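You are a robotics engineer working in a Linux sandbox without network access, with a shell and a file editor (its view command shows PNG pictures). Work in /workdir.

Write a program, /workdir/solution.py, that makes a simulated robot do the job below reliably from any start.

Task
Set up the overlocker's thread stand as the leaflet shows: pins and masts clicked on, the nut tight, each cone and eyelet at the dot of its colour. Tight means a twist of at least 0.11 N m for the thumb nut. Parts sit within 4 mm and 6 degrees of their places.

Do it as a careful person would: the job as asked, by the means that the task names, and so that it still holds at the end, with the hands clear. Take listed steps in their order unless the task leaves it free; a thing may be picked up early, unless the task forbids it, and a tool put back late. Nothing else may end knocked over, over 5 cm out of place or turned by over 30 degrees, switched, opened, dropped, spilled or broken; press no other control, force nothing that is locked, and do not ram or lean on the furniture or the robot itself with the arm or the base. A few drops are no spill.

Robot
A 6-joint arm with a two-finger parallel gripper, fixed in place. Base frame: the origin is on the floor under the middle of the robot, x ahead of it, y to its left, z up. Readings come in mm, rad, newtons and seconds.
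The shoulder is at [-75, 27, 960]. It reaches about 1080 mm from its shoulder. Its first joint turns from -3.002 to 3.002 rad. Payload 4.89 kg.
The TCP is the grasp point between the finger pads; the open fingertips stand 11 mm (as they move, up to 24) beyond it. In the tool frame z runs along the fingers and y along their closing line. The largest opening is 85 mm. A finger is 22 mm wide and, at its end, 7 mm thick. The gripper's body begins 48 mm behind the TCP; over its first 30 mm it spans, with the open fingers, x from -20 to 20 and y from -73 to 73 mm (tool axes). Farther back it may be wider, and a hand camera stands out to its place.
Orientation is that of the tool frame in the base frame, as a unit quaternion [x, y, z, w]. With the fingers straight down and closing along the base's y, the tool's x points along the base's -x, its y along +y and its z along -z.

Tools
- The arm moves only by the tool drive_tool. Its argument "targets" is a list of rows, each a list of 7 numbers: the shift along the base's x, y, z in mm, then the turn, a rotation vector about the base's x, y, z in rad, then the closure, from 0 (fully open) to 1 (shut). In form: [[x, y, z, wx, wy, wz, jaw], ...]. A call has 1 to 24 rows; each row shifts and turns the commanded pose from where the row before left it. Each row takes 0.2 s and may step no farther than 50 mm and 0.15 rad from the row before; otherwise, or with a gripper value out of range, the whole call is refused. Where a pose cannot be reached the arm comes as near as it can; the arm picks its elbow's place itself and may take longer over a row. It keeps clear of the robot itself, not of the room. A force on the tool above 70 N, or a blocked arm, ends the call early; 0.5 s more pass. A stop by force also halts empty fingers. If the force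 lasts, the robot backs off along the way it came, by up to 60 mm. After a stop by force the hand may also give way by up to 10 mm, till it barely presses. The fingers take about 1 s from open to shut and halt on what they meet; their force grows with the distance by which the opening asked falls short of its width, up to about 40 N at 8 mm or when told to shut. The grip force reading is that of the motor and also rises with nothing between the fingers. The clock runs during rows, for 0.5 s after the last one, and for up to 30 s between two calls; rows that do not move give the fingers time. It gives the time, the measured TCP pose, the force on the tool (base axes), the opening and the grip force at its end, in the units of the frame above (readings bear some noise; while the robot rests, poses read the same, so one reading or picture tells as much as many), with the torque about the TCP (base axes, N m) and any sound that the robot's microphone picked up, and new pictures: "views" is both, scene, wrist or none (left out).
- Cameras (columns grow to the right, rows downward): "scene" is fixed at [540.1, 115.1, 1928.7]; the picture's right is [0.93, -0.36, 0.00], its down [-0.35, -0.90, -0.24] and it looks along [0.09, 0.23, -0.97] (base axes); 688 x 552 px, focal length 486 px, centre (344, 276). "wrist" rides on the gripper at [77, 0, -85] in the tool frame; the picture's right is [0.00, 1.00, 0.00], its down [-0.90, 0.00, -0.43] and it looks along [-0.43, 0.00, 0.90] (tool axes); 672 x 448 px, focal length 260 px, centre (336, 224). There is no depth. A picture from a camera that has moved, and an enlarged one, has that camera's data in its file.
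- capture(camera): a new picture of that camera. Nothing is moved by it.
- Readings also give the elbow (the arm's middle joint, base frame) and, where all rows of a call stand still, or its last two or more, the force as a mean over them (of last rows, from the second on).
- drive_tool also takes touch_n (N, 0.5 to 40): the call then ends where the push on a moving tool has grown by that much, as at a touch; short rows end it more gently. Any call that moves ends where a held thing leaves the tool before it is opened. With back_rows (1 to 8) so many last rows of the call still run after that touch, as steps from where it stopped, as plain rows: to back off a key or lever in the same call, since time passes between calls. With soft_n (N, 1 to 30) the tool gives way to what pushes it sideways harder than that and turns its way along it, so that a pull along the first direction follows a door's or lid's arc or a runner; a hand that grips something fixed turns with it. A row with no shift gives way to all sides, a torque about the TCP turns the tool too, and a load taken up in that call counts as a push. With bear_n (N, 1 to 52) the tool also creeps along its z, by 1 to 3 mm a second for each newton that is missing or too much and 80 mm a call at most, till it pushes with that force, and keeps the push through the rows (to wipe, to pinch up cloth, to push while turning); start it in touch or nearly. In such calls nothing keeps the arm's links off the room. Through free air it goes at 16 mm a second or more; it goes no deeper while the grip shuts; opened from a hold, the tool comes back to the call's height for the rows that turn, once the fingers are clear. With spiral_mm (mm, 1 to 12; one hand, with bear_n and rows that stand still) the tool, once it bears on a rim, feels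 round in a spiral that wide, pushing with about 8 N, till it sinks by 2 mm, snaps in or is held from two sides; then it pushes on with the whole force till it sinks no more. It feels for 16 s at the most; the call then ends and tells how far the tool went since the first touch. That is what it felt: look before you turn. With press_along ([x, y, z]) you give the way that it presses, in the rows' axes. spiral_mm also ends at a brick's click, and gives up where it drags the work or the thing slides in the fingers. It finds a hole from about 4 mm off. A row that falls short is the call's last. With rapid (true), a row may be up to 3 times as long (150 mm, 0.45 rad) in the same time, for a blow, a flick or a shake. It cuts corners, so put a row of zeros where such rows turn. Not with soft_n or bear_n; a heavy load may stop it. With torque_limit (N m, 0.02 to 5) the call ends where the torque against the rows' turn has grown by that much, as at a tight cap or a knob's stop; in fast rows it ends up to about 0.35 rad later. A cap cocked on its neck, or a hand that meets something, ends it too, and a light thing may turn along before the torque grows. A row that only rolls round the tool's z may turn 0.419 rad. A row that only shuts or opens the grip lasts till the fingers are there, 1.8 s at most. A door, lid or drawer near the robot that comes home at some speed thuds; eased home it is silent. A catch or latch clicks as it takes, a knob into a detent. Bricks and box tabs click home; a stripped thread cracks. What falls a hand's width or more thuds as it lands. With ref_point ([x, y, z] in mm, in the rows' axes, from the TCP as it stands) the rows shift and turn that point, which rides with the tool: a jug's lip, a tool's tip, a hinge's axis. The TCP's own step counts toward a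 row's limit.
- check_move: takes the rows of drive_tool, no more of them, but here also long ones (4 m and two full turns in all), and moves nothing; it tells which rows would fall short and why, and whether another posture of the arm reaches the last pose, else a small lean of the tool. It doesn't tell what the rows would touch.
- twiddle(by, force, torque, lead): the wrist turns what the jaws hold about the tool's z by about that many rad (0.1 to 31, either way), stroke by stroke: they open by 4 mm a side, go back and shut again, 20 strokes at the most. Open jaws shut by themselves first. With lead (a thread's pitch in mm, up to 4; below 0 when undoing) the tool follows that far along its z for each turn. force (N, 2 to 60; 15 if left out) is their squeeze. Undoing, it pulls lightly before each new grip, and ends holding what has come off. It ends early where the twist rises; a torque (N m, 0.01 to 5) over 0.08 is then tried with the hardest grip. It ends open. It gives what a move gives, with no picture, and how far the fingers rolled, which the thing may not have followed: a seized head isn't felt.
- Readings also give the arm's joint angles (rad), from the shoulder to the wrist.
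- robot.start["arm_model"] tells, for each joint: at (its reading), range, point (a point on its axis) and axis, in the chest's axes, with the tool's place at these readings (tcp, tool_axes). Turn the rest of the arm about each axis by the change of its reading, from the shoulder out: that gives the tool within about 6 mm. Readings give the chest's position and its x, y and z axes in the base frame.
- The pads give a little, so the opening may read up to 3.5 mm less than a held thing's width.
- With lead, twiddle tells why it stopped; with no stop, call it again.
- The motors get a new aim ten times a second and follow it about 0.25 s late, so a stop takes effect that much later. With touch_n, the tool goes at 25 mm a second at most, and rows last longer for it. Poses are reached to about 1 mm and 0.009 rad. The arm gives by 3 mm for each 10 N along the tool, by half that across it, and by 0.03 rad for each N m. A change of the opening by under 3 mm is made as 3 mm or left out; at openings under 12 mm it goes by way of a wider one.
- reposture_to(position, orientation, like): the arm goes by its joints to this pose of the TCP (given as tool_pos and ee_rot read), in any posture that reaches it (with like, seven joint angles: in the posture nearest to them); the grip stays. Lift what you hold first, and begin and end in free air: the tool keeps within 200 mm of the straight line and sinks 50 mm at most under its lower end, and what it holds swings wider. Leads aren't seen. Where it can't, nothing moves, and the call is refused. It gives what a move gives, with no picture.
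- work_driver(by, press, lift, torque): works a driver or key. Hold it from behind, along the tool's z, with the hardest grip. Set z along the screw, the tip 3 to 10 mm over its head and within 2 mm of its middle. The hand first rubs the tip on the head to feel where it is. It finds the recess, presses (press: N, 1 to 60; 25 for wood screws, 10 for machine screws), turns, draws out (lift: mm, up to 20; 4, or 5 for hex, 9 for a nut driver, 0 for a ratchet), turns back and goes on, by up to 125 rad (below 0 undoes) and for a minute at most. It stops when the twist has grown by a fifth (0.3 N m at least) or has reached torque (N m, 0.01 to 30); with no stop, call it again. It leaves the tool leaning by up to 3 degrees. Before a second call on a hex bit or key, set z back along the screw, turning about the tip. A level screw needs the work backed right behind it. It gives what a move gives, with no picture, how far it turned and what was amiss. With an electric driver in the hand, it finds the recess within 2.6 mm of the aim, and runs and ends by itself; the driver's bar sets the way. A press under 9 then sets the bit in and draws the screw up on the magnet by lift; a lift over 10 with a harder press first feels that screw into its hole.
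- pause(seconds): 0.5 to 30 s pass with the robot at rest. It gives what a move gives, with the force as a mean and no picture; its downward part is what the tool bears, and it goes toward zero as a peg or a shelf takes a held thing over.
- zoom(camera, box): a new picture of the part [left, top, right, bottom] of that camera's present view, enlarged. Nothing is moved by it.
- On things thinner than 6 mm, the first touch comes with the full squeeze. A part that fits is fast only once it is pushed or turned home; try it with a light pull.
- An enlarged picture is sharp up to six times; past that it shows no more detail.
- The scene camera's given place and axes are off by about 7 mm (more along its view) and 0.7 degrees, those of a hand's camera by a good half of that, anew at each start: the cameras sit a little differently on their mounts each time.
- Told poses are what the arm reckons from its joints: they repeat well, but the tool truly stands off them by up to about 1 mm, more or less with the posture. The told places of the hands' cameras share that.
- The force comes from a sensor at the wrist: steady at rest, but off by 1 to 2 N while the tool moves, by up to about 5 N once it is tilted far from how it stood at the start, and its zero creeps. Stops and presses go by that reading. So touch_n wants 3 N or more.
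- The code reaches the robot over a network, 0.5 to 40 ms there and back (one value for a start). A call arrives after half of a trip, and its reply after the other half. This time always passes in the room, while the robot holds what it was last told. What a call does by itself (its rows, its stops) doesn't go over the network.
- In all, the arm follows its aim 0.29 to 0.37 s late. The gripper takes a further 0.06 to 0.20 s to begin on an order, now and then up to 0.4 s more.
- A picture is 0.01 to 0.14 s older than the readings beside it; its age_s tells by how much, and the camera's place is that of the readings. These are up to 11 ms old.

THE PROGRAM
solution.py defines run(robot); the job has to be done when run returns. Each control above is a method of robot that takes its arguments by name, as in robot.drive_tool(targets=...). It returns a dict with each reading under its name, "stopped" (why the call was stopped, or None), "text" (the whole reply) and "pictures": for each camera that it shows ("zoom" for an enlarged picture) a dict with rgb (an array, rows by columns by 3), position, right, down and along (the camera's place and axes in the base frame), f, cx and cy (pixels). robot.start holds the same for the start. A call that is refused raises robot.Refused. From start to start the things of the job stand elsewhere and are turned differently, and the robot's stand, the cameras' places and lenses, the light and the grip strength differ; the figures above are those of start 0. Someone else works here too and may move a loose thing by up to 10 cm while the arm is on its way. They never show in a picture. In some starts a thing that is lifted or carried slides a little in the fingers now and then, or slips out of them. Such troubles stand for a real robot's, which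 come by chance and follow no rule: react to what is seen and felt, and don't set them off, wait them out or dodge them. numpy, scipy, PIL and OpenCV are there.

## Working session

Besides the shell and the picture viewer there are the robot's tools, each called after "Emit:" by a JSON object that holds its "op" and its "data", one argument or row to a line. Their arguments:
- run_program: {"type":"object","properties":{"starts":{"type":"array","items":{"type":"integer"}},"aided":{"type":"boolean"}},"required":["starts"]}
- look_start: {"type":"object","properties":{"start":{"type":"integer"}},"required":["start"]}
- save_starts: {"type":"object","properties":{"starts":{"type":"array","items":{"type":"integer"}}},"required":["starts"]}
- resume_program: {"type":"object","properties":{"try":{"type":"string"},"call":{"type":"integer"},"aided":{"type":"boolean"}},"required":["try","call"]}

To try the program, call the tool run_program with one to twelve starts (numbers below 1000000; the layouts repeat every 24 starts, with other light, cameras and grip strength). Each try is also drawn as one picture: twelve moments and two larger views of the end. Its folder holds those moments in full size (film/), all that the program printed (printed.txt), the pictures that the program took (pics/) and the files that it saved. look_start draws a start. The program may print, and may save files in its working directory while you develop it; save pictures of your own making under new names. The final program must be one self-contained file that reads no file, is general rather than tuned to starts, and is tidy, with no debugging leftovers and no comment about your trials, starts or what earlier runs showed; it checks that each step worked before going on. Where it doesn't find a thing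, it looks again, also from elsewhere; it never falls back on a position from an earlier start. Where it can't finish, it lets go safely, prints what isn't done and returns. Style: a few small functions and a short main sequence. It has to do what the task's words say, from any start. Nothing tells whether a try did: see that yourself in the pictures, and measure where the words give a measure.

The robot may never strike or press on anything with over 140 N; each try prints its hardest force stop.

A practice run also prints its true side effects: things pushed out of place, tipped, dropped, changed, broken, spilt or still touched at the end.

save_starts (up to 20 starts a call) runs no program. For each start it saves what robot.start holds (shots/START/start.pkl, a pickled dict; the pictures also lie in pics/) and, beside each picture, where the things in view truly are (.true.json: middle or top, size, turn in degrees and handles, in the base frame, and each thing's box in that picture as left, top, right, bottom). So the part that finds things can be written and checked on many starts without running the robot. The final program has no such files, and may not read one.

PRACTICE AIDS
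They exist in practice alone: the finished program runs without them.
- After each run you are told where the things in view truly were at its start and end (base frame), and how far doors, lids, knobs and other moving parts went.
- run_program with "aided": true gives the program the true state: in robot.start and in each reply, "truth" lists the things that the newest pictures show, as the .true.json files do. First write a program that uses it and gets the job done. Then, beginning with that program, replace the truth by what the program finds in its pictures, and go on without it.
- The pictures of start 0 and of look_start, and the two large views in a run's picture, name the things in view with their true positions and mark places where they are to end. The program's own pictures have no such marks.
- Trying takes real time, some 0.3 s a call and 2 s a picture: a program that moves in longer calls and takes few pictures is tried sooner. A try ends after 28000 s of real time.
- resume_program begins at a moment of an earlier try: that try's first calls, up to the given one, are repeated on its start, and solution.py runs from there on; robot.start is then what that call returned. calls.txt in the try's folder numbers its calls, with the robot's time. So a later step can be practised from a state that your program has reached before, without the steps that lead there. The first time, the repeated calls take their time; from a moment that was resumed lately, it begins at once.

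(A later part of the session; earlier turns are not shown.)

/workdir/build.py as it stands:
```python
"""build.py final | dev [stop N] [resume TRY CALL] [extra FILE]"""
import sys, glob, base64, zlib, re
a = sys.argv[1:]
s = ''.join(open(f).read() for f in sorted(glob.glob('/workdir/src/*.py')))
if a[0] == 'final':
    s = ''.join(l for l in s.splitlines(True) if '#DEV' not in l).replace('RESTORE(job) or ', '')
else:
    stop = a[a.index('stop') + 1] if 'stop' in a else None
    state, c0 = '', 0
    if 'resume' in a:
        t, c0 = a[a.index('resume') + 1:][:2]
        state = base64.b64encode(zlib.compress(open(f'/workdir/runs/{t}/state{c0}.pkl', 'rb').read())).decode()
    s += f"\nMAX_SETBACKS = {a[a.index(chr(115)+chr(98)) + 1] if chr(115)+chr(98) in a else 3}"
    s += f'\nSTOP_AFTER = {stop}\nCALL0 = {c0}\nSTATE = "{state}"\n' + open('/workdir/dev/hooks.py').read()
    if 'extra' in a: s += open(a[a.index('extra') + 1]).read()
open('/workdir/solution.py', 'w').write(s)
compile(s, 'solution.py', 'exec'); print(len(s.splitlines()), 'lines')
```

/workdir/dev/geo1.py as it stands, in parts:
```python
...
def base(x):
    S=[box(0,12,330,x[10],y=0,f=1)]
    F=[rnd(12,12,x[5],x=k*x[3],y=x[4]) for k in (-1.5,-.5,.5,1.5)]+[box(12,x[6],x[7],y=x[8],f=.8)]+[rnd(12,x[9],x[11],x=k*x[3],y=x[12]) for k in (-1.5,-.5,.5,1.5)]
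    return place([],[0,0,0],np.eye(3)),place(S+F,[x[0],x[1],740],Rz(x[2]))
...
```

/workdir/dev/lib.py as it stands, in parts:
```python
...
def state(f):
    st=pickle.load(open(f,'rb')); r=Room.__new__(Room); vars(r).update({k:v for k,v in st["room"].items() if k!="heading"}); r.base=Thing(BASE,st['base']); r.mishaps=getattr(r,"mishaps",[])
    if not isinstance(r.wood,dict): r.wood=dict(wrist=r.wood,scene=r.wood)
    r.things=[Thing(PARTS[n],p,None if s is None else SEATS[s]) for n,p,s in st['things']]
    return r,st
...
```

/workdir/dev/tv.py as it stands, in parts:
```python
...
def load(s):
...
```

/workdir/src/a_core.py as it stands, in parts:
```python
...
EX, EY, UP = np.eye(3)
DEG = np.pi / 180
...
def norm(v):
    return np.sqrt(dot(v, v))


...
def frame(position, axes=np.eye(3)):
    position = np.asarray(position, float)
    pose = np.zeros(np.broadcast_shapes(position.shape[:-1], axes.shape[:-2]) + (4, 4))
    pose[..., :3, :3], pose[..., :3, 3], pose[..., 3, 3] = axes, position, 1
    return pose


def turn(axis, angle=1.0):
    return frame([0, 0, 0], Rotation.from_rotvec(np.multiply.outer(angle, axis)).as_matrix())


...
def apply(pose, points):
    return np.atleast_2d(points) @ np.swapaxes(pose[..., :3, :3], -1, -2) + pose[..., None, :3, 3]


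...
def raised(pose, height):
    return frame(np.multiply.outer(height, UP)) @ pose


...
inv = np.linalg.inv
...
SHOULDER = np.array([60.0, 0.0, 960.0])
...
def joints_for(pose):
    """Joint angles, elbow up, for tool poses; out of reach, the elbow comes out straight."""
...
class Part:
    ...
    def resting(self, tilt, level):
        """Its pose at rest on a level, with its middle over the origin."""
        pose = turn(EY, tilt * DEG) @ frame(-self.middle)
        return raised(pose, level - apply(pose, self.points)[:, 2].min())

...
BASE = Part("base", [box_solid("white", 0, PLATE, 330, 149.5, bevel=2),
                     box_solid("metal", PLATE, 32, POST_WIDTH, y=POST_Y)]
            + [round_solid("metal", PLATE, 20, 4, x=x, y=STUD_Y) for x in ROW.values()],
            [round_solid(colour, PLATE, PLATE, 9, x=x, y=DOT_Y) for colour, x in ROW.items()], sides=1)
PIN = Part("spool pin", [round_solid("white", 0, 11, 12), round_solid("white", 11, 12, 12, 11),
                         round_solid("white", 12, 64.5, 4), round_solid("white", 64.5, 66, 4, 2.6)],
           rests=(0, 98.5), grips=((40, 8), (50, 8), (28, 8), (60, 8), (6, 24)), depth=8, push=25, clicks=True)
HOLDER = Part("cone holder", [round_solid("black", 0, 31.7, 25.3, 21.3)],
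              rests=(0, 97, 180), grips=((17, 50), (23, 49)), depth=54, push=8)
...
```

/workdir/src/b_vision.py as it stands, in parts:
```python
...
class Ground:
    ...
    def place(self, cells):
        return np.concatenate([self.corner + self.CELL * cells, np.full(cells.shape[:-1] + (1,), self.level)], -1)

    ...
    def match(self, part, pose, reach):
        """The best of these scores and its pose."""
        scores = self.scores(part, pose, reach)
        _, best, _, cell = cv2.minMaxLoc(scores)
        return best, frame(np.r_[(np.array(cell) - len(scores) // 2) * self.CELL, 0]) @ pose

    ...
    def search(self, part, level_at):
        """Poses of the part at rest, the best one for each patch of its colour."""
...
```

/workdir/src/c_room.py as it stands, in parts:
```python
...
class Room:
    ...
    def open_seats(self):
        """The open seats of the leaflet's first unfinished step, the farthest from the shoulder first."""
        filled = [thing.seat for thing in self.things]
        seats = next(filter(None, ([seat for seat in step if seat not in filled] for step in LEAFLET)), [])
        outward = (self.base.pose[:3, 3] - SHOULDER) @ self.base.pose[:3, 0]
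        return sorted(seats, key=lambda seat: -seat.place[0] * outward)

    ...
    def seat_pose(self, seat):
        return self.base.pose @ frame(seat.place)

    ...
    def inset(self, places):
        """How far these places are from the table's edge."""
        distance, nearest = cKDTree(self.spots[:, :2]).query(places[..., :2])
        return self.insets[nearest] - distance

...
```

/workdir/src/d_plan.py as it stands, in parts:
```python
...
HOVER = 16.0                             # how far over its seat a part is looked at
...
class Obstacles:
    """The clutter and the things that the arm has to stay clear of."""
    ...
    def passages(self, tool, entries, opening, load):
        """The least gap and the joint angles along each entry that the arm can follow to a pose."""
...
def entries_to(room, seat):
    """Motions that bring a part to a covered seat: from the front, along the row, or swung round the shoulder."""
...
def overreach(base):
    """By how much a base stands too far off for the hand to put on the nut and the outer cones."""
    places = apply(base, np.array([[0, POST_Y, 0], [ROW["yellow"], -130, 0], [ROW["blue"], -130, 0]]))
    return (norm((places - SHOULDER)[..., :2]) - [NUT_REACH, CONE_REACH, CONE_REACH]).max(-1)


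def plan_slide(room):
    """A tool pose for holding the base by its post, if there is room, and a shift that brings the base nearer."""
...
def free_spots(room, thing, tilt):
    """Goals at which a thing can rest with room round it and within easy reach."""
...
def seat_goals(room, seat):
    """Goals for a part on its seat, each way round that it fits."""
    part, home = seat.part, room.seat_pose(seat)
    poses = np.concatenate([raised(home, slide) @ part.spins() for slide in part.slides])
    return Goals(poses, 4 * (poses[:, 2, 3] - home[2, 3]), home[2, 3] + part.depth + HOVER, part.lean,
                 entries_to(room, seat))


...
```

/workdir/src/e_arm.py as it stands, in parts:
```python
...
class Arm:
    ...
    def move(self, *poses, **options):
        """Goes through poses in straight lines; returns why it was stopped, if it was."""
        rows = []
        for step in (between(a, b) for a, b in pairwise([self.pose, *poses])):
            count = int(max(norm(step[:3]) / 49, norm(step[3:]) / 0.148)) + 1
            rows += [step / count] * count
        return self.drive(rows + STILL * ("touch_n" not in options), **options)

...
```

Emit:
{"op": "resume_program", "data": {
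  "try": "042_start253",
  "call": 472
}}

```text
start 253: the program ran to its end; ended at 1221 s after 101 calls; force stops 0; side effects: none; picture: runs/043_start253/film.png
truly, at the start (base frame, mm): thread stand base middle [593.0, 546.0, 756.0], turned -128.0 degrees; cone holder middle [1063.0, 131.0, 756.0], turned 85.0 degrees; thread cone middle [427.0, 823.0, 795.0], turned -154.0 degrees; cone holder middle [753.0, 376.0, 756.0], turned 53.0 degrees; thread cone middle [439.0, 674.0, 795.0], turned -17.0 degrees; cone holder middle [985.0, 39.0, 756.0], turned -160.0 degrees; thread cone middle [550.0, 754.0, 795.0], turned -135.0 degrees; cone holder middle [855.0, -13.0, 756.0], turned -93.0 degrees; thread cone middle [315.0, 752.0, 795.0], turned -41.0 degrees; thread guide bar middle [508.0, 309.0, 746.0], turned -44.0 degrees; long mast middle [939.0, 256.0, 752.0], turned 97.0 degrees; mast extension middle [805.0, 191.0, 796.0], turned -16.0 degrees; spool pin middle [200.0, 637.0, 748.0], turned -177.0 degrees; spool pin middle [368.0, 591.0, 748.0], turned -113.0 degrees; spool pin middle [288.0, 516.0, 748.0], turned 160.0 degrees; spool pin middle [369.0, 451.0, 748.0], turned -168.0 degrees
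truly, at the end (base frame, mm): thread stand base middle [593.0, 546.0, 756.0], turned -128.0 degrees; cone holder middle [510.0, 463.0, 780.0], turned 122.0 degrees; thread cone middle [655.0, 646.0, 807.0], turned 159.0 degrees; thread cone middle [605.0, 585.0, 807.0], turned -70.0 degrees; cone holder middle [559.0, 524.0, 780.0], turned -124.0 degrees; thread cone middle [550.0, 754.0, 795.0], turned -135.0 degrees; thread cone middle [315.0, 752.0, 795.0], turned -41.0 degrees; thread guide bar middle [627.0, 518.0, 950.0], turned -129.0 degrees; long mast middle [633.0, 514.0, 815.0], turned 52.0 degrees; mast extension middle [633.0, 514.0, 911.0], turned 51.0 degrees; spool pin middle [559.0, 524.0, 785.0], turned -24.0 degrees; spool pin middle [510.0, 462.0, 785.0], turned -38.0 degrees; thumb nut middle [633.0, 514.0, 964.0], turned -90.0 degrees
.87 806.4 ] slant 0 astray True seat False 
      on seat thumb nut [0.89]
      on seat cone holder [0.93]
      on seat cone holder [0.92]
      on seat cone holder [0.88 0.93]
      on seat cone holder []
@call 504 clock 1054.6 real 1369 cpu 31
   look round [607.16 584.87 806.4 ] call 516
   base in [0.47]
      sighting yellow [612.16 584.87 779.65] 0.29
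      fit yellow cone 0.95 [607.05 584.87 754.8 ]
   sought yellow cone 0.95 [607.05 584.87 809.55] slant 0 
   settled [607.05 584.87 806.4 ] slant 0 astray True seat False 
      on seat thumb nut [0.93 0.93 0.94]
      on seat cone holder []
      on seat cone holder [0.92 0.94]
      on seat cone holder [0.87]
      on seat cone holder []
   plan yellow cone cost 244 w 48 askew 0.0 up 1 seat False lean 20->20 q [0.75 0.98 0.89 1.74 1.9  1.92] -> [ 0.32  0.62  1.74  2.71  1.56 -0.03]
   confirm yellow cone 0.84 [-0.56  0.5 ] 
   grip 48.0 slip [-0.27 -0.29 -0.11] [ 0.05 -0.19  0.24] force [-1.6, -0.2, -0.9]
   route 23 nodes of 730 least 13 lows [105 105  96  87  72  60  50  43  39  38  38  38]
   down [0.52 0.45 0.5 ]
@call 529 clock 1134.7 real 1444 cpu 57
   base in []
   examine yellow cone 0.91 [686.18 349.78 794.4 ] moved [1.5 1.5 0. ] 
   plan yellow cone cost 11 w 48 askew 0.0 up 1 seat True lean 20->20 q [ 0.32  0.62  1.73  2.71  1.56 -0.03] -> [0.76 1.05 0.81 2.   1.89 1.15]
   confirm yellow cone 0.89 [0.65 0.26] 
   grip 48.8 slip [ 0.13 -0.22 -1.31] [-0.29 -0.16 -0.29] force [-1.5, 0.8, -1.1]
   route 23 nodes of 1426 least 19 lows [ 49  49  49  55  63  41  51  63  43  50  57 127]
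   hold 0.90 slide -0.1 219 [0. 0.]
   base 0.98 [-0.3   0.12 -0.16]
   touch [-0.32  0.11 -0.29] [-1.3, 0.4, -1.1] [-0.06, -0.29, 0.04]
   base 0.98 [0.75 0.07 0.27]
   confirm yellow cone 0.78 [-1.91  0.96] 
@call 552 clock 1179.3 real 1490 cpu 68
   examine green cone 0.96 [439.4  675.11 794.4 ] moved [0. 0. 0.] 
   plan green cone cost 16 w 48 askew 0.0 up 1 seat True lean 20->20 q [0.9  0.73 1.53 2.61 1.61 0.11] -> [0.73 0.82 1.29 2.33 1.84 0.85]
   confirm green cone 0.92 [1.42 0.15] 
   grip 48.4 slip [0.17 0.26 0.69] [-0.09  0.14 -0.09] force [-1.9, 1.0, 1.8]
   route 7 nodes of 142 least 25 lows [ 48  70  96 127]
   hold 0.90 slide -0.4 224 [0. 0.]
   base 0.97 [-0.75  0.17 -0.26]
   touch [-0.   -0.33 -0.29] [-1.7, -0.2, -0.8] [-0.01, -0.35, 0.01]
   base 0.98 [ 0.73 -0.06  0.27]
   confirm green cone 0.87 [-1.99  0.42] 
@call 573 clock 1221.2 real 1538 cpu 77
end calls 573 real 1538 cpu 77 mem 405
```

```bash
cd /workdir && (cat dev/inject2.py; echo 'SEED, WRONG, DROPS, ONLY, SHARES, REAL_CAP = 1, False, 2, None, (0.6, 0.97), 1200') > dev/x.py
python3 build.py dev sb 25 resume 042_start253 472 extra dev/x.py
```

```text
2313 lines
```

Emit:
{"op": "resume_program", "data": {
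  "try": "042_start253",
  "call": 472
}}

```text
start 253: the program ran to its end; ended at 2021 s after 391 calls; force stops 0; side effects: none; picture: runs/044_start253/film.png
truly, at the start (base frame, mm): thread stand base middle [593.0, 546.0, 756.0], turned -128.0 degrees; cone holder middle [1063.0, 131.0, 756.0], turned 85.0 degrees; thread cone middle [427.0, 823.0, 795.0], turned -154.0 degrees; cone holder middle [753.0, 376.0, 756.0], turned 53.0 degrees; thread cone middle [439.0, 674.0, 795.0], turned -17.0 degrees; cone holder middle [985.0, 39.0, 756.0], turned -160.0 degrees; thread cone middle [550.0, 754.0, 795.0], turned -135.0 degrees; cone holder middle [855.0, -13.0, 756.0], turned -93.0 degrees; thread cone middle [315.0, 752.0, 795.0], turned -41.0 degrees; thread guide bar middle [508.0, 309.0, 746.0], turned -44.0 degrees; long mast middle [939.0, 256.0, 752.0], turned 97.0 degrees; mast extension middle [805.0, 191.0, 796.0], turned -16.0 degrees; spool pin middle [200.0, 637.0, 748.0], turned -177.0 degrees; spool pin middle [368.0, 591.0, 748.0], turned -113.0 degrees; spool pin middle [288.0, 516.0, 748.0], turned 160.0 degrees; spool pin middle [369.0, 451.0, 748.0], turned -168.0 degrees
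truly, at the end (base frame, mm): thread stand base middle [593.0, 546.0, 756.0], turned -128.0 degrees; cone holder middle [509.0, 463.0, 780.0], turned 124.0 degrees; thread cone middle [655.0, 646.0, 807.0], turned -159.0 degrees; thread cone middle [606.0, 584.0, 807.0], turned -65.0 degrees; cone holder middle [558.0, 524.0, 780.0], turned -124.0 degrees; thread cone middle [558.0, 525.0, 807.0], turned -148.0 degrees; thread cone middle [370.0, 643.0, 795.0], turned 60.0 degrees; thread guide bar middle [627.0, 518.0, 950.0], turned -129.0 degrees; long mast middle [633.0, 514.0, 815.0], turned 52.0 degrees; mast extension middle [633.0, 514.0, 911.0], turned 51.0 degrees; thumb nut middle [633.0, 514.0, 964.0], turned -90.0 degrees; fabric bolt middle [584.0, 1017.0, 779.0], turned -43.0 degrees
 confirm blue cone 0.93 [0.11 0.07] 
   grip 47.2 slip [ 0.01  0.2  -0.27] [-0.2  -0.01  0.32] force [-1.4, 1.0, -2.0]
   route 17 nodes of 389 least 20 lows [18 33 53 25 49 29 59 42 39]
   down [ 0.03  0.3  -0.65]
@call 807 clock 1856.6 real 1050 cpu 306
   examine blue cone 0.96 [369.11 642.54 794.4 ] moved [0. 0. 0.] 
   plan blue cone cost 16 w 48 askew 0.0 up 1 seat True lean 20->20 q [ 0.92  0.61  1.75  2.71  1.53 -0.12] -> [0.69 0.52 1.84 2.6  1.83 0.8 ]
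   confirm blue cone 0.94 [0.76 0.51] 
   base in [0.48 0.48]
   grip 47.2 slip [ 0.15 -0.44  0.49] [ 0.13 -0.13 -0.16] force [-0.9, 0.2, -0.8]
   route 8 nodes of 291 least 25 lows [ 43  63  87 113]
   INJECTED drop at share 0.92 at [489.7 477.  935.3] call 819
Setback: injected.
   last: clock: 1891.5 | tool_pos: [489.7, 477.0, 935.3] | ee_rot: [0.071, 0.982, -0.013, 0.173] | ft_force: [-1.5, 0.0, -2.2] | mean force: [-1.43, 0.0, -2.15] | ft_torque: [0.02, -0.28, -0.02] | gripper_width: 0.0 | gripper_force: 20.6 | joint angles: [0.728, 0.384, 0.0, 1.763, 2.375, 1.838, 0.843] | elbow: [173.8, 111.0, 1
   look round [593.3  546.35 755.65] call 833
   base in []
      sighting blue [508.3  461.35 795.65] 0.57
      fit blue cone 0.84 [511.68 461.69 772.19]
   sought blue cone 0.84 [486.22 473.83 819.12] slant 31 
   settled [486.22 473.83 815.06] slant 31 astray True seat False 
      on seat red cone [0.92 0.83 0.98 0.87 0.81]
      on seat green cone [0.88 0.83 0.87 0.83 0.82]
      on seat yellow cone [0.76 0.85 0.85 0.78]
      on seat thumb nut [0.89]
      on seat cone holder []
@call 839 clock 1945.7 real 1157 cpu 346
   look round [486.22 473.83 815.06] call 849
   base in []
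      sighting blue [501.22 473.83 819.65] 0.46
      fit blue cone 0.88 [510.63 462.44 773.54]
   sought blue cone 0.88 [485.55 474.4  820.72] slant 31 
   settled [485.55 474.4  820.72] slant 31 astray True seat False 
      on seat red cone [0.95 0.82 0.77 0.85]
      on seat green cone [0.76]
      on seat yellow cone [0.72]
      on seat thumb nut []
      on seat cone holder []
   plan blue cone cost 231 w 48 askew 0.0 up 1 seat False lean 16->15 q [ 0.75  0.5   1.77  2.37  1.82 -1.96] -> [ 0.92  0.62  1.68  2.57  1.54 -0.12]
   confirm blue cone 0.89 [ 0.97 -0.76] 
   grip 48.0 slip [-0.42  0.76  0.73] [-0.3   0.37  0.03] force [-0.8, 0.0, -1.1]
   route 11 nodes of 122 least 11 lows [ 90 105  59  49  43  38]
   down [0.05 0.45 1.07]
@call 863 clock 2020.8 real 1238 cpu 365
end calls 863 real 1238 cpu 365 mem 418
```

```bash
cd /workdir && grep -n "INJECTED\|Setback\|settled\|found\|plan \|drag\|   ! " runs/044_start253/printed.txt | cut -c1-130
```

```text
3:   plan yellow cone cost 11 w 48 askew 0.0 up 1 seat True lean 20->20 q [ 1.    0.99  1.01  2.35  1.55 -0.05] -> [0.76 1.05 0.81
7:   ! 483 drive_tool None thud
8:   INJECTED drop at share 0.78 at [584.4 690.7 957. ] call 484
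9:Setback: injected.
18:   settled [574.85 707.61 809.89] slant 12 astray True seat False 
32:   settled [576.23 705.8  799.75] slant 11 astray True seat False 
38:   plan yellow cone cost 234 w 48 askew 0.0 up 1 seat False lean 7->5 q [ 0.82  1.07  0.73  1.86  1.68 -1.17] -> [ 0.97  0.54  
45:   plan yellow cone cost 11 w 48 askew 0.0 up 1 seat True lean 20->20 q [ 0.96  0.51  1.95  2.81  1.54 -0.08] -> [0.76 1.05 0.8
49:   INJECTED drop at share 0.81 at [592.5 675.7 921.8] call 541
50:Setback: injected.
59:   settled [572.73 709.78 802.96] slant 27 astray True seat False 
72:   settled [572.42 711.52 803.07] slant 30 astray True seat False 
78:   plan yellow cone cost 242 w 48 askew 0.0 up 1 seat False lean 5->25 q [ 0.84  1.17  0.5   1.66  1.66 -1.31] -> [ 0.96  0.51 
85:   plan yellow cone cost 11 w 48 askew 0.0 up 1 seat True lean 20->20 q [ 0.96  0.51  1.95  2.8   1.54 -0.08] -> [0.76 1.05 0.8
96:   plan green cone cost 16 w 48 askew 0.0 up 1 seat True lean 20->20 q [0.9  0.73 1.53 2.61 1.61 0.11] -> [0.73 0.82 1.29 2.33 
100:   INJECTED drop at share 0.97 at [597.4 591.4 931.4] call 616
101:Setback: injected.
108:   settled [607.34 585.1  806.4 ] slant 0 astray True seat True 
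116:   plan red cone cost 16 w 48 askew 0.0 up 1 seat True lean 20->20 q [0.87 1.01 0.97 2.33 1.6  0.08] -> [0.71 0.66 1.58 2.48 1
120:   INJECTED drop at share 0.87 at [523.8 550.4 940.1] call 648
121:Setback: injected.
128:   settled [470.85 599.96 770.69] slant 104 astray True seat False 
140:   settled [471.01 600.02 771.17] slant 103 astray True seat False 
146:   plan red cone cost 285 w 48 askew 0.0 up 1 seat False lean 48->55 q [ 1.08  0.98  1.26  2.05  2.39 -1.32] -> [0.94 0.8  1.9
154:   plan red cone cost 16 w 48 askew 0.0 up 1 seat True lean 20->20 q [ 0.85  0.62  1.74  2.71  1.53 -0.1 ] -> [0.71 0.66 1.58 
159:   ! 705 drive_tool None thud
160:   INJECTED drop at share 0.69 at [505.3 564.9 947.1] call 706
161:Setback: injected.
168:   settled [442.5  614.93 765.99] slant 97 astray False seat False 
177:   plan red cone cost 276 w 48 askew 0.0 up 1 seat False lean 42->55 q [ 1.06  1.11  0.87  1.54  2.17 -0.86] -> [0.93 0.81 1.9
185:   plan red cone cost 16 w 48 askew 0.0 up 1 seat True lean 20->20 q [ 0.86  0.62  1.74  2.71  1.54 -0.1 ] -> [0.71 0.66 1.58 
197:   plan blue cone cost 16 w 48 askew 0.0 up 1 seat True lean 20->20 q [1.08 0.77 1.46 2.57 1.58 0.03] -> [0.69 0.52 1.84 2.6  
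201:   INJECTED drop at share 0.72 at [442.5 533.7 910.3] call 773
202:Setback: injected.
215:   settled [390.61 509.8  765.99] slant 97 astray False seat False 
223:   plan blue cone cost 279 w 48 askew 0.0 up 1 seat False lean 42->55 q [0.93 0.72 2.24 3.62 1.89 0.38] -> [0.73 1.08 0.8  1.0
230:   plan blue cone cost 16 w 48 askew 0.0 up 1 seat True lean 20->20 q [ 0.92  0.61  1.75  2.71  1.53 -0.12] -> [0.69 0.52 1.84
235:   INJECTED drop at share 0.92 at [489.7 477.  935.3] call 819
236:Setback: injected.
243:   settled [486.22 473.83 815.06] slant 31 astray True seat False 
255:   settled [485.55 474.4  820.72] slant 31 astray True seat False 
261:   plan blue cone cost 231 w 48 askew 0.0 up 1 seat False lean 16->15 q [ 0.75  0.5   1.77  2.37  1.82 -1.96] -> [ 0.92  0.62 
```

```bash
cd /workdir && python3 - <<'E'
import glob,re,collections
cnt=collections.Counter(); carries=collections.Counter(); runs=0
for f in sorted(glob.glob('runs/0[234]*/printed.txt')):
    L=open(f).read().splitlines(); part=None; inj=any('INJECTED' in l for l in L)
    if not inj and len(L)>200: runs+=1
    for i,l in enumerate(L):
        m=re.match(r'   plan (.*?) cost',l)
        if m:
            part=m.group(1); part='cone' if part.endswith(' cone') else part
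            if not inj: carries[part]+=1
        if (l.startswith('Setback') and 'held thing left' in l and not inj) or 'INJECTED' in l:
            if not inj: cnt[part]+=1
            if part in('guide bar','thumb nut','mast extension'):
                nxt=[x.strip()[:90] for x in L[i:i+40] if re.match(r'   (found|sought) '+part,x)][:1]
                z=re.search(r'tool_pos: (\[.*?\])',' '.join(L[i:i+3]))
                print(f[5:18], 'INJ' if inj else '   ', part, z and z.group(1), nxt, '|', 'OK' if any('is set up' in x for x in L) else 'no')
print(runs,cnt,carries)
E
```

```text
025_start1/pr     mast extension [783.3, 429.6, 951.1] ['found mast extension 0.70 [888.84 422.82 752.41] -0.0'] | OK
026_start0/pr INJ guide bar [618.8, 475.5, 1011.4] ['sought guide bar 0.54 [636.   464.75 753.41] slant 0 | true thread guide bar [-3.    3.25 '] | no
026_start10/p INJ mast extension [504.5, 522.7, 895.0] [] | no
026_start11/p INJ mast extension [722.7, 337.3, 921.8] ['sought mast extension 0.55 [724.38 341.29 808.09] slant 0 | true mast extension [-0.38 -1.'] | no
026_start11/p INJ guide bar [617.5, 310.5, 928.3] ['found guide bar 0.62 [583.45 278.21 745.33] 1.0 | true thread guide bar [-3.45 -8.21  7.67'] | no
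026_start2/pr INJ mast extension [618.1, 474.1, 851.8] ['sought mast extension 0.61 [671.8  371.57 753.08] slant 92 | true mast extension [ 3.2   0'] | OK
026_start2/pr INJ thumb nut [671.8, 485.1, 975.3] ['sought thumb nut 0.62 [670.81 484.74 748.02] slant 0 | true long mast [-41.81  57.26  66.9'] | OK
027_start25/p INJ mast extension [656.9, 443.9, 916.7] ['sought mast extension 0.78 [660.88 446.3  796.92] slant 1 | true mast extension [-0.88 -0.'] | no
027_start25/p INJ guide bar [629.8, 467.2, 992.1] ['sought guide bar 0.69 [619.5  454.85 750.36] slant 18 | true thread guide bar [4.5  5.15 1'] | no
027_start26/p INJ guide bar [648.9, 506.9, 1005.6] ['sought guide bar 0.73 [712.24 456.69 747.36] slant 0 | true thread guide bar [-0.24  6.31 '] | no
027_start26/p INJ thumb nut [645.6, 470.3, 992.3] ['sought thumb nut 0.78 [643.35 470.72 749.78] slant 176 | true long mast [-14.35  71.28  65'] | no
027_start27/p INJ thumb nut [632.1, 530.6, 994.0] ['sought thumb nut 0.65 [616.79 540.14 762.86] slant 103 | true cone holder [43.21 10.86 17.'] | OK
027_start28/p INJ mast extension [653.2, 469.7, 873.1] ['sought mast extension 0.68 [610.47 388.   758.97] slant 102 | true mast extension [ 0.53 -'] | no
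027_start28/p INJ guide bar [670.8, 539.5, 1010.6] ['sought guide bar 0.72 [675.25 554.98 764.19] slant 86 | true thread guide bar [-0.25 -0.98'] | no
027_start32/p INJ mast extension [533.2, -462.9, 894.6] ['sought mast extension 0.70 [ 530.67 -541.61  758.72] slant 103 | true mast extension [ 0.3'] | no
027_start32/p INJ guide bar [550.4, -523.7, 1000.9] ['sought guide bar 0.70 [ 565.18 -542.11  750.19] slant 23 | true thread guide bar [-3.18  6'] | no
027_start32/p INJ thumb nut [524.7, -396.0, 954.0] ['sought thumb nut 0.66 [ 527.71 -381.76  759.09] slant 2 | true thread stand base [ 30.29 -'] | no
027_start33/p INJ guide bar [693.1, 489.8, 1020.1] ['sought guide bar 0.63 [717.27 452.75 747.89] slant 180 | true thread guide bar [ 3.73 -5.7'] | no
027_start35/p INJ mast extension [758.4, 302.7, 877.6] ['sought mast extension 0.70 [762.76 306.34 807.58] slant 0 | true mast extension [-0.76 -1.'] | no
028_start50/p INJ mast extension [627.0, 540.1, 987.2] ['found mast extension 0.78 [585.8  370.39 752.51] -0.0 | true mast extension [ 0.2   2.61 -'] | OK
028_start52/p INJ guide bar [702.9, 551.6, 997.5] ['found guide bar 0.77 [560.96 241.08 746.71] 1.0 | true thread guide bar [-5.96 -5.08 -0.71'] | OK
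028_start55/p INJ mast extension [613.2, -431.3, 987.4] ['sought mast extension 0.67 [ 366.48 -587.14  753.69] slant 90 | true mast extension [35.52'] | OK
028_start56/p INJ mast extension [591.7, -446.1, 986.9] ['sought mast extension 0.76 [ 480.68 -563.6   759.06] slant 102 | true mast extension [ 0.3'] | OK
028_start56/p INJ thumb nut [593.4, -445.8, 1009.2] ['sought thumb nut 0.87 [ 282.76 -571.86  748.58] slant 0 | true cone holder [180.24  91.86 '] | OK
028_start58/p INJ mast extension [463.7, 576.6, 988.1] ['sought mast extension 0.76 [536.37 479.79 809.01] slant 0 | true mast extension [-0.37  0.'] | OK
028_start59/p INJ mast extension [692.5, 366.4, 987.8] ['found mast extension 0.76 [808.8  125.08 752.38] -0.0 | true mast extension [ 1.2   2.92 -'] | OK
033_start18/p     mast extension [620.5, 391.6, 899.7] ['sought mast extension 0.75 [646.57 378.16 754.74] slant 89'] | OK
034_start83/p     guide bar [896.7, 90.8, 806.5] ['found guide bar 0.75 [896.33  63.04 746.46] 0'] | OK
035_start37/p     guide bar [637.6, 278.4, 813.9] ['found guide bar 0.76 [571.27 289.33 746.64] 0'] | OK
035_start38/p     thumb nut [743.6, 148.9, 807.1] ['found thumb nut 0.91 [781.35  88.82 748.89] 0'] | OK
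035_start42/p     thumb nut [571.5, 473.4, 971.2] ['sought thumb nut 0.84 [518.2  524.9  749.06] slant 1'] | OK
038_start45/p     thumb nut [592.5, 472.1, 834.2] ['sought thumb nut 0.88 [625.75 436.83 748.5 ] slant 2'] | OK
042_start258/     thumb nut [591.8, 465.4, 993.1] ['sought thumb nut 0.87 [508.41 555.05 749.34] slant 3'] | OK
62 Counter({'spool pin': 21, 'cone': 15, 'cone holder': 7, 'thumb nut': 4, 'mast extension': 2, 'guide bar': 2, 'long mast': 1}) Counter({'spool pin': 582, 'cone': 273, 'cone holder': 250, 'long mast': 145, 'thumb nut': 98, 'mast extension': 61, 'guide bar': 61})
```

```bash
cd /workdir && cat dev/lib.py; ls dev; ls runs/04[012]_*/state3?.pkl | head -30; python3 - <<'E'
import glob,json,numpy as np
seen={}
for f in glob.glob('shots/*/pics/*scene*.true.json')+glob.glob('shots/*/*scene*.true.json'):
    n=int(f.split('/')[1]); t=json.load(open(f)); t=t['things'] if isinstance(t,dict) and 'things' in t else t
    b=[x for x in t if 'base' in x['name']]
    if b: seen[n%24]=b[0]
for k in sorted(seen):
    b=seen[k]; c=np.array(b['centre']); r=c[:2]-[60,0]; a=np.degrees(np.arctan2(r[1],r[0]))
    print(k,c[:2],round(np.hypot(*r)),round(a),b['yaw'],round((b['yaw']-a+180)%360-180))
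E
```

```text
import pickle,time,sys,glob,os,json
exec(''.join(open(f).read() for f in sorted(glob.glob('/workdir/src/*.py'))))
np.set_printoptions(precision=2, suppress=True, linewidth=220)
TRUTH=lambda t:''
CHECKPOINT=SETBACK=LOOKED=lambda *j:0
PARTS={p.name:p for p in [BASE,PIN,HOLDER,MAST,EXTENSION,BAR,NUT,*CONES.values()]}
SEATS=[s for st in LEAFLET for s in st]
def pic(f):
    j=json.load(open(f[:-4]+'.json')); j['rgb']=cv2.imread(f)[...,::-1].copy(); return j
def viewof(f): c='wrist' if 'wrist' in f else 'scene'; return View.of(dict(pictures={c:pic(f)}),c)
def hand(f,mount=np.eye(4),width=85):
    v=viewof(f); tool=v.pose@inv(CAMERA); v.pose=v.pose@mount
    return v.without(apply(tool,box_corners(hand_boxes(width)))),tool
def state(f):
    st=pickle.load(open(f,'rb')); r=Room.__new__(Room); vars(r).update({k:v for k,v in st["room"].items() if k!="heading"}); r.base=Thing(BASE,st['base']); r.mishaps=getattr(r,"mishaps",[])
    if not isinstance(r.wood,dict): r.wood=dict(wrist=r.wood,scene=r.wood)
    r.things=[Thing(PARTS[n],p,None if s is None else SEATS[s]) for n,p,s in st['things']]
    return r,st
def draw(v,items,out,k=3,box=None):
    im=cv2.resize(np.uint8(np.clip(v.rgb,0,255))[...,::-1],None,fx=k,fy=k,interpolation=cv2.INTER_CUBIC)
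    allp=[]
    for n,(part,pose) in enumerate(items):
        p=outline(v,part,pose)[0]
        px=(v.project(apply(pose,p))+.5)*k-.5; allp.append(px)
        for x,y in px: cv2.circle(im,(int(x*16),int(y*16)),12,[(255,0,255),(0,255,0),(0,0,255)][n%3],-1,cv2.LINE_AA,4)
    if box is True:
        p=np.concatenate(allp); lo=np.maximum(p.min(0)-20*k,0).astype(int); hi=(p.max(0)+20*k).astype(int); im=im[lo[1]:hi[1],lo[0]:hi[0]]
    elif box: im=im[box[1]*k:box[3]*k,box[0]*k:box[2]*k]
    cv2.imwrite(out,im)
import zlib
def fits(run):
    out=[]
    ps=[(f,json.load(open(f[:-4]+'.json'))) for f in sorted(glob.glob(f"runs/{run}/pics/*wrist.png"),key=lambda f:int(os.path.basename(f).split("_")[0]))]
    with open(f'runs/{run}/fits.pkl','rb') as f:
        while True:
            try: d=pickle.load(f)
            except EOFError: break
            out.append(d)
    calls=sorted({d['call'] for d in out})
    res=[]; k=0; last=None
    for d in out:
        if d['call']!=last:
            k0=k
            while k<len(ps) and (norm(np.array(ps[k][1]['position'])-d['cam'][:3,3])>8 or norm(np.array(ps[k][1]['along'])-d['cam'][:3,2])>.02): k+=1
            if k==len(ps): k=k0; continue
            cur=k; k+=1; last=d['call']
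        v=viewof(ps[cur][0]); d['tool']=v.pose@inv(CAMERA); v.pose=d['cam']; v.hidden=np.frombuffer(zlib.decompress(d['hidden']),np.uint8).reshape(448,672).copy()
        d['view']=v; d['file']=ps[cur][0]; d['part']=PARTS[d['part']]; res.append(d)
    return res
def look(f):
    r,st=state(f); vs=[View(*v) for v in st['views']]
    return r,vs,st
cal0.npy
cal0.py
col.py
col2.py
col3.py
dims.py
e1.py
e2.py
e3.py
e4.py
e5.py
far.py
geo0.py
geo1.py
gt7.pkl
holds.py
holds2.py
hooks.py
hoverstat.py
inject.py
inject2.py
kin0.py
lay.pkl
lay.py
laystat.py
lib.py
mont.py
offset.py
ov.py
r1.txt
r2.txt
reach.py
reach2.py
room1.pkl
room11.pkl
room2.pkl
room3.pkl
room8.pkl
room9.pkl
sub.py
t2.py
t3.py
t39.py
t39b.py
t42.py
t43.py
t63.py
t67.py
t67b.py
t67c.py
t67d.py
tl.py
tmap.py
tp.py
trest.py
ts.py
tv.py
x.py
x1.py
x2.py
x3.py
runs/040_start240/state34.pkl
runs/040_start241/state33.pkl
runs/040_start242/state33.pkl
runs/040_start243/state34.pkl
runs/040_start244/state33.pkl
runs/040_start245/state31.pkl
runs/040_start246/state34.pkl
runs/040_start247/state34.pkl
runs/041_start248/state34.pkl
runs/041_start249/state34.pkl
runs/041_start250/state33.pkl
runs/041_start251/state33.pkl
runs/041_start255/state35.pkl
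runs/041_start259/state33.pkl
runs/041_start263/state33.pkl
runs/041_start268/state34.pkl
runs/042_start252/state33.pkl
runs/042_start253/state33.pkl
runs/042_start254/state34.pkl
runs/042_start256/state33.pkl
runs/042_start257/state33.pkl
runs/042_start258/state34.pkl
runs/042_start260/state33.pkl
runs/042_start261/state34.pkl
0 [568. 531.] 735 46 -134.0 180
1 [729. 507.] 839 37 116.0 79
2 [592. 577.] 785 47 -133.0 180
3 [677. 588.] 852 44 47.0 3
4 [659. 526.] 797 41 -59.0 -100
5 [608. 559.] 783 46 -46.0 -92
6 [714. 451.] 794 35 122.0 87
7 [ 575. -398.] 651 -38 -132.0 -94
8 [ 558. -409.] 644 -39 -137.0 -98
9 [681. 585.] 853 43 -131.0 -174
10 [492. 541.] 692 51 34.0 -17
11 [659. 328.] 683 29 -42.0 -71
```

```bash
cd /workdir && cat > dev/sweep.py <<'E'
exec(open('/workdir/dev/lib.py').read())
import io, contextlib
rng=np.random.default_rng(int(sys.argv[1]))
files=[sorted(glob.glob(d+'/state*.pkl'),key=lambda f:int(f.split('state')[1][:-4]))[2] for d in sorted(glob.glob('/workdir/runs/04[012]_*'))]
def quiet(f,*a,**k):
    with contextlib.redirect_stdout(io.StringIO()): return f(*a,**k)
t0=time.time()
while time.time()-t0<float(sys.argv[2]):
    f=files[rng.integers(len(files))]; room,st=state(f)
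    b=room.base.pose; yaw=rng.integers(4)*90+rng.uniform(-15,15)
    pose=frame(b[:3,3]+np.r_[rng.uniform(-70,70,2),0])@turn(UP,yaw*DEG)@frame([0,0,0],b[:3,:3])
    if room.inset(apply(pose,BASE.points)).min()<15: continue
    for t in room.things: t.pose=t.seat=None
    room.base.pose=pose
    far=room.things[0]; 
    d0=norm((pose[:3,3]-SHOULDER)[:2]); slid=0
    for _ in range(8):
        if overreach(room.base.pose)<=0: break
        far.pose=frame([0,0,0]); tool,shift=plan_slide(room); far.pose=None
        if tool is None: slid=-1; break
        room.base.pose=frame(shift)@room.base.pose; slid+=norm(shift)
    r=room.base.pose[:3,3]-SHOULDER; rel=(np.degrees(np.arctan2(pose[1,0],pose[0,0])-np.arctan2(r[1],r[0]))+180)%360-180
    out=[]; 
    while room.open_seats:
        seat=room.open_seats[0]; thing=next(t for t in room.things if t.part is seat.part and not t.seat)
        skip=seat.part in (PIN,HOLDER) and abs(seat.place[0])<100
        if not skip:
            thing.pose=frame(room.centre*[1,1,0])@thing.part.resting(0,room.level)
            goals=free_spots(room,thing,0); move=None
            for k in (0,len(goals.poses)//2):
                thing.pose=goals.poses[k]; move=quiet(plan_move,room,thing,seat_goals(room,seat))
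                if move: break
            res='X' if not move else f'{move.cost:.0f}'
            if move:
                hold=inv(move.grasp); offset=inv(room.seat_pose(seat))@move.goal
                hover=raised(move.goal,seat.part.depth-offset[2,3]+HOVER)@move.grasp
                ob=Obstacles(room,thing); bulk=(move.width,(thing.part,hold))
                try:
                    goal=joints_for(hover)
                    if seat.covered: goal=max(ob.passages(hover,entries_to(room,seat),*bulk),key=lambda p:min(p[0],12))[1][0]
                    quiet(ob.route,joints_for(raised(move.pick,30)),goal,*bulk)
                except (Setback,ValueError) as e: res+='R'
            out.append(f"{seat.part.name.split()[0 if seat.covered else -1][:3]}:{res}")
        thing.seat,thing.pose=seat,room.seat_pose(seat)
    bad=any('X' in o or 'R' in o for o in out)
    print('BAD' if bad else 'ok ',f.split('/')[3],f'd {d0:.0f} slid {slid:.0f} rel {rel:.0f}',' '.join(out), (pose[:3,3].round(1).tolist(), round(np.degrees(np.arctan2(pose[1,0],pose[0,0])),1)) if bad else '',flush=True)
E
timeout 200 python3 dev/sweep.py 0 60
```

```text
ok  042_start257 d 710 slid 0 rel 93 pin:0 pin:0 hol:0 hol:1 mas:7 ext:1 bar:35 nut:7 yel:13 gre:17 red:17 blu:17 
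ok  041_start268 d 787 slid 0 rel 98 pin:0 pin:0 hol:0 hol:1 mas:7 ext:1 bar:35 nut:7 yel:17 gre:19 red:22 blu:17 
```

```bash
cd /workdir && python3 build.py final && python3 -m pyflakes solution.py; awk 'length>120' solution.py; grep -n "DEV\|TRUTH\|pickle\|open(" solution.py; cp solution.py bak/final_045.py; free -m
nohup bash -c 'sleep 420; OMP_NUM_THREADS=1 OPENBLAS_NUM_THREADS=1 nice -n 19 python3 dev/sweep.py 1 1700 > dev/sweep1.txt 2>&1' >/dev/null 2>&1 &
nohup bash -c 'for i in $(seq 80); do free -m | sed -n 2p; sleep 30; done > dev/mem.txt' >/dev/null 2>&1 &
```

```text
2180 lines
               total        used        free      shared  buff/cache   available
Mem:            3984         352        3450          13         437        3632
Swap:              0           0           0
python3.13: No module named pyflakes
```

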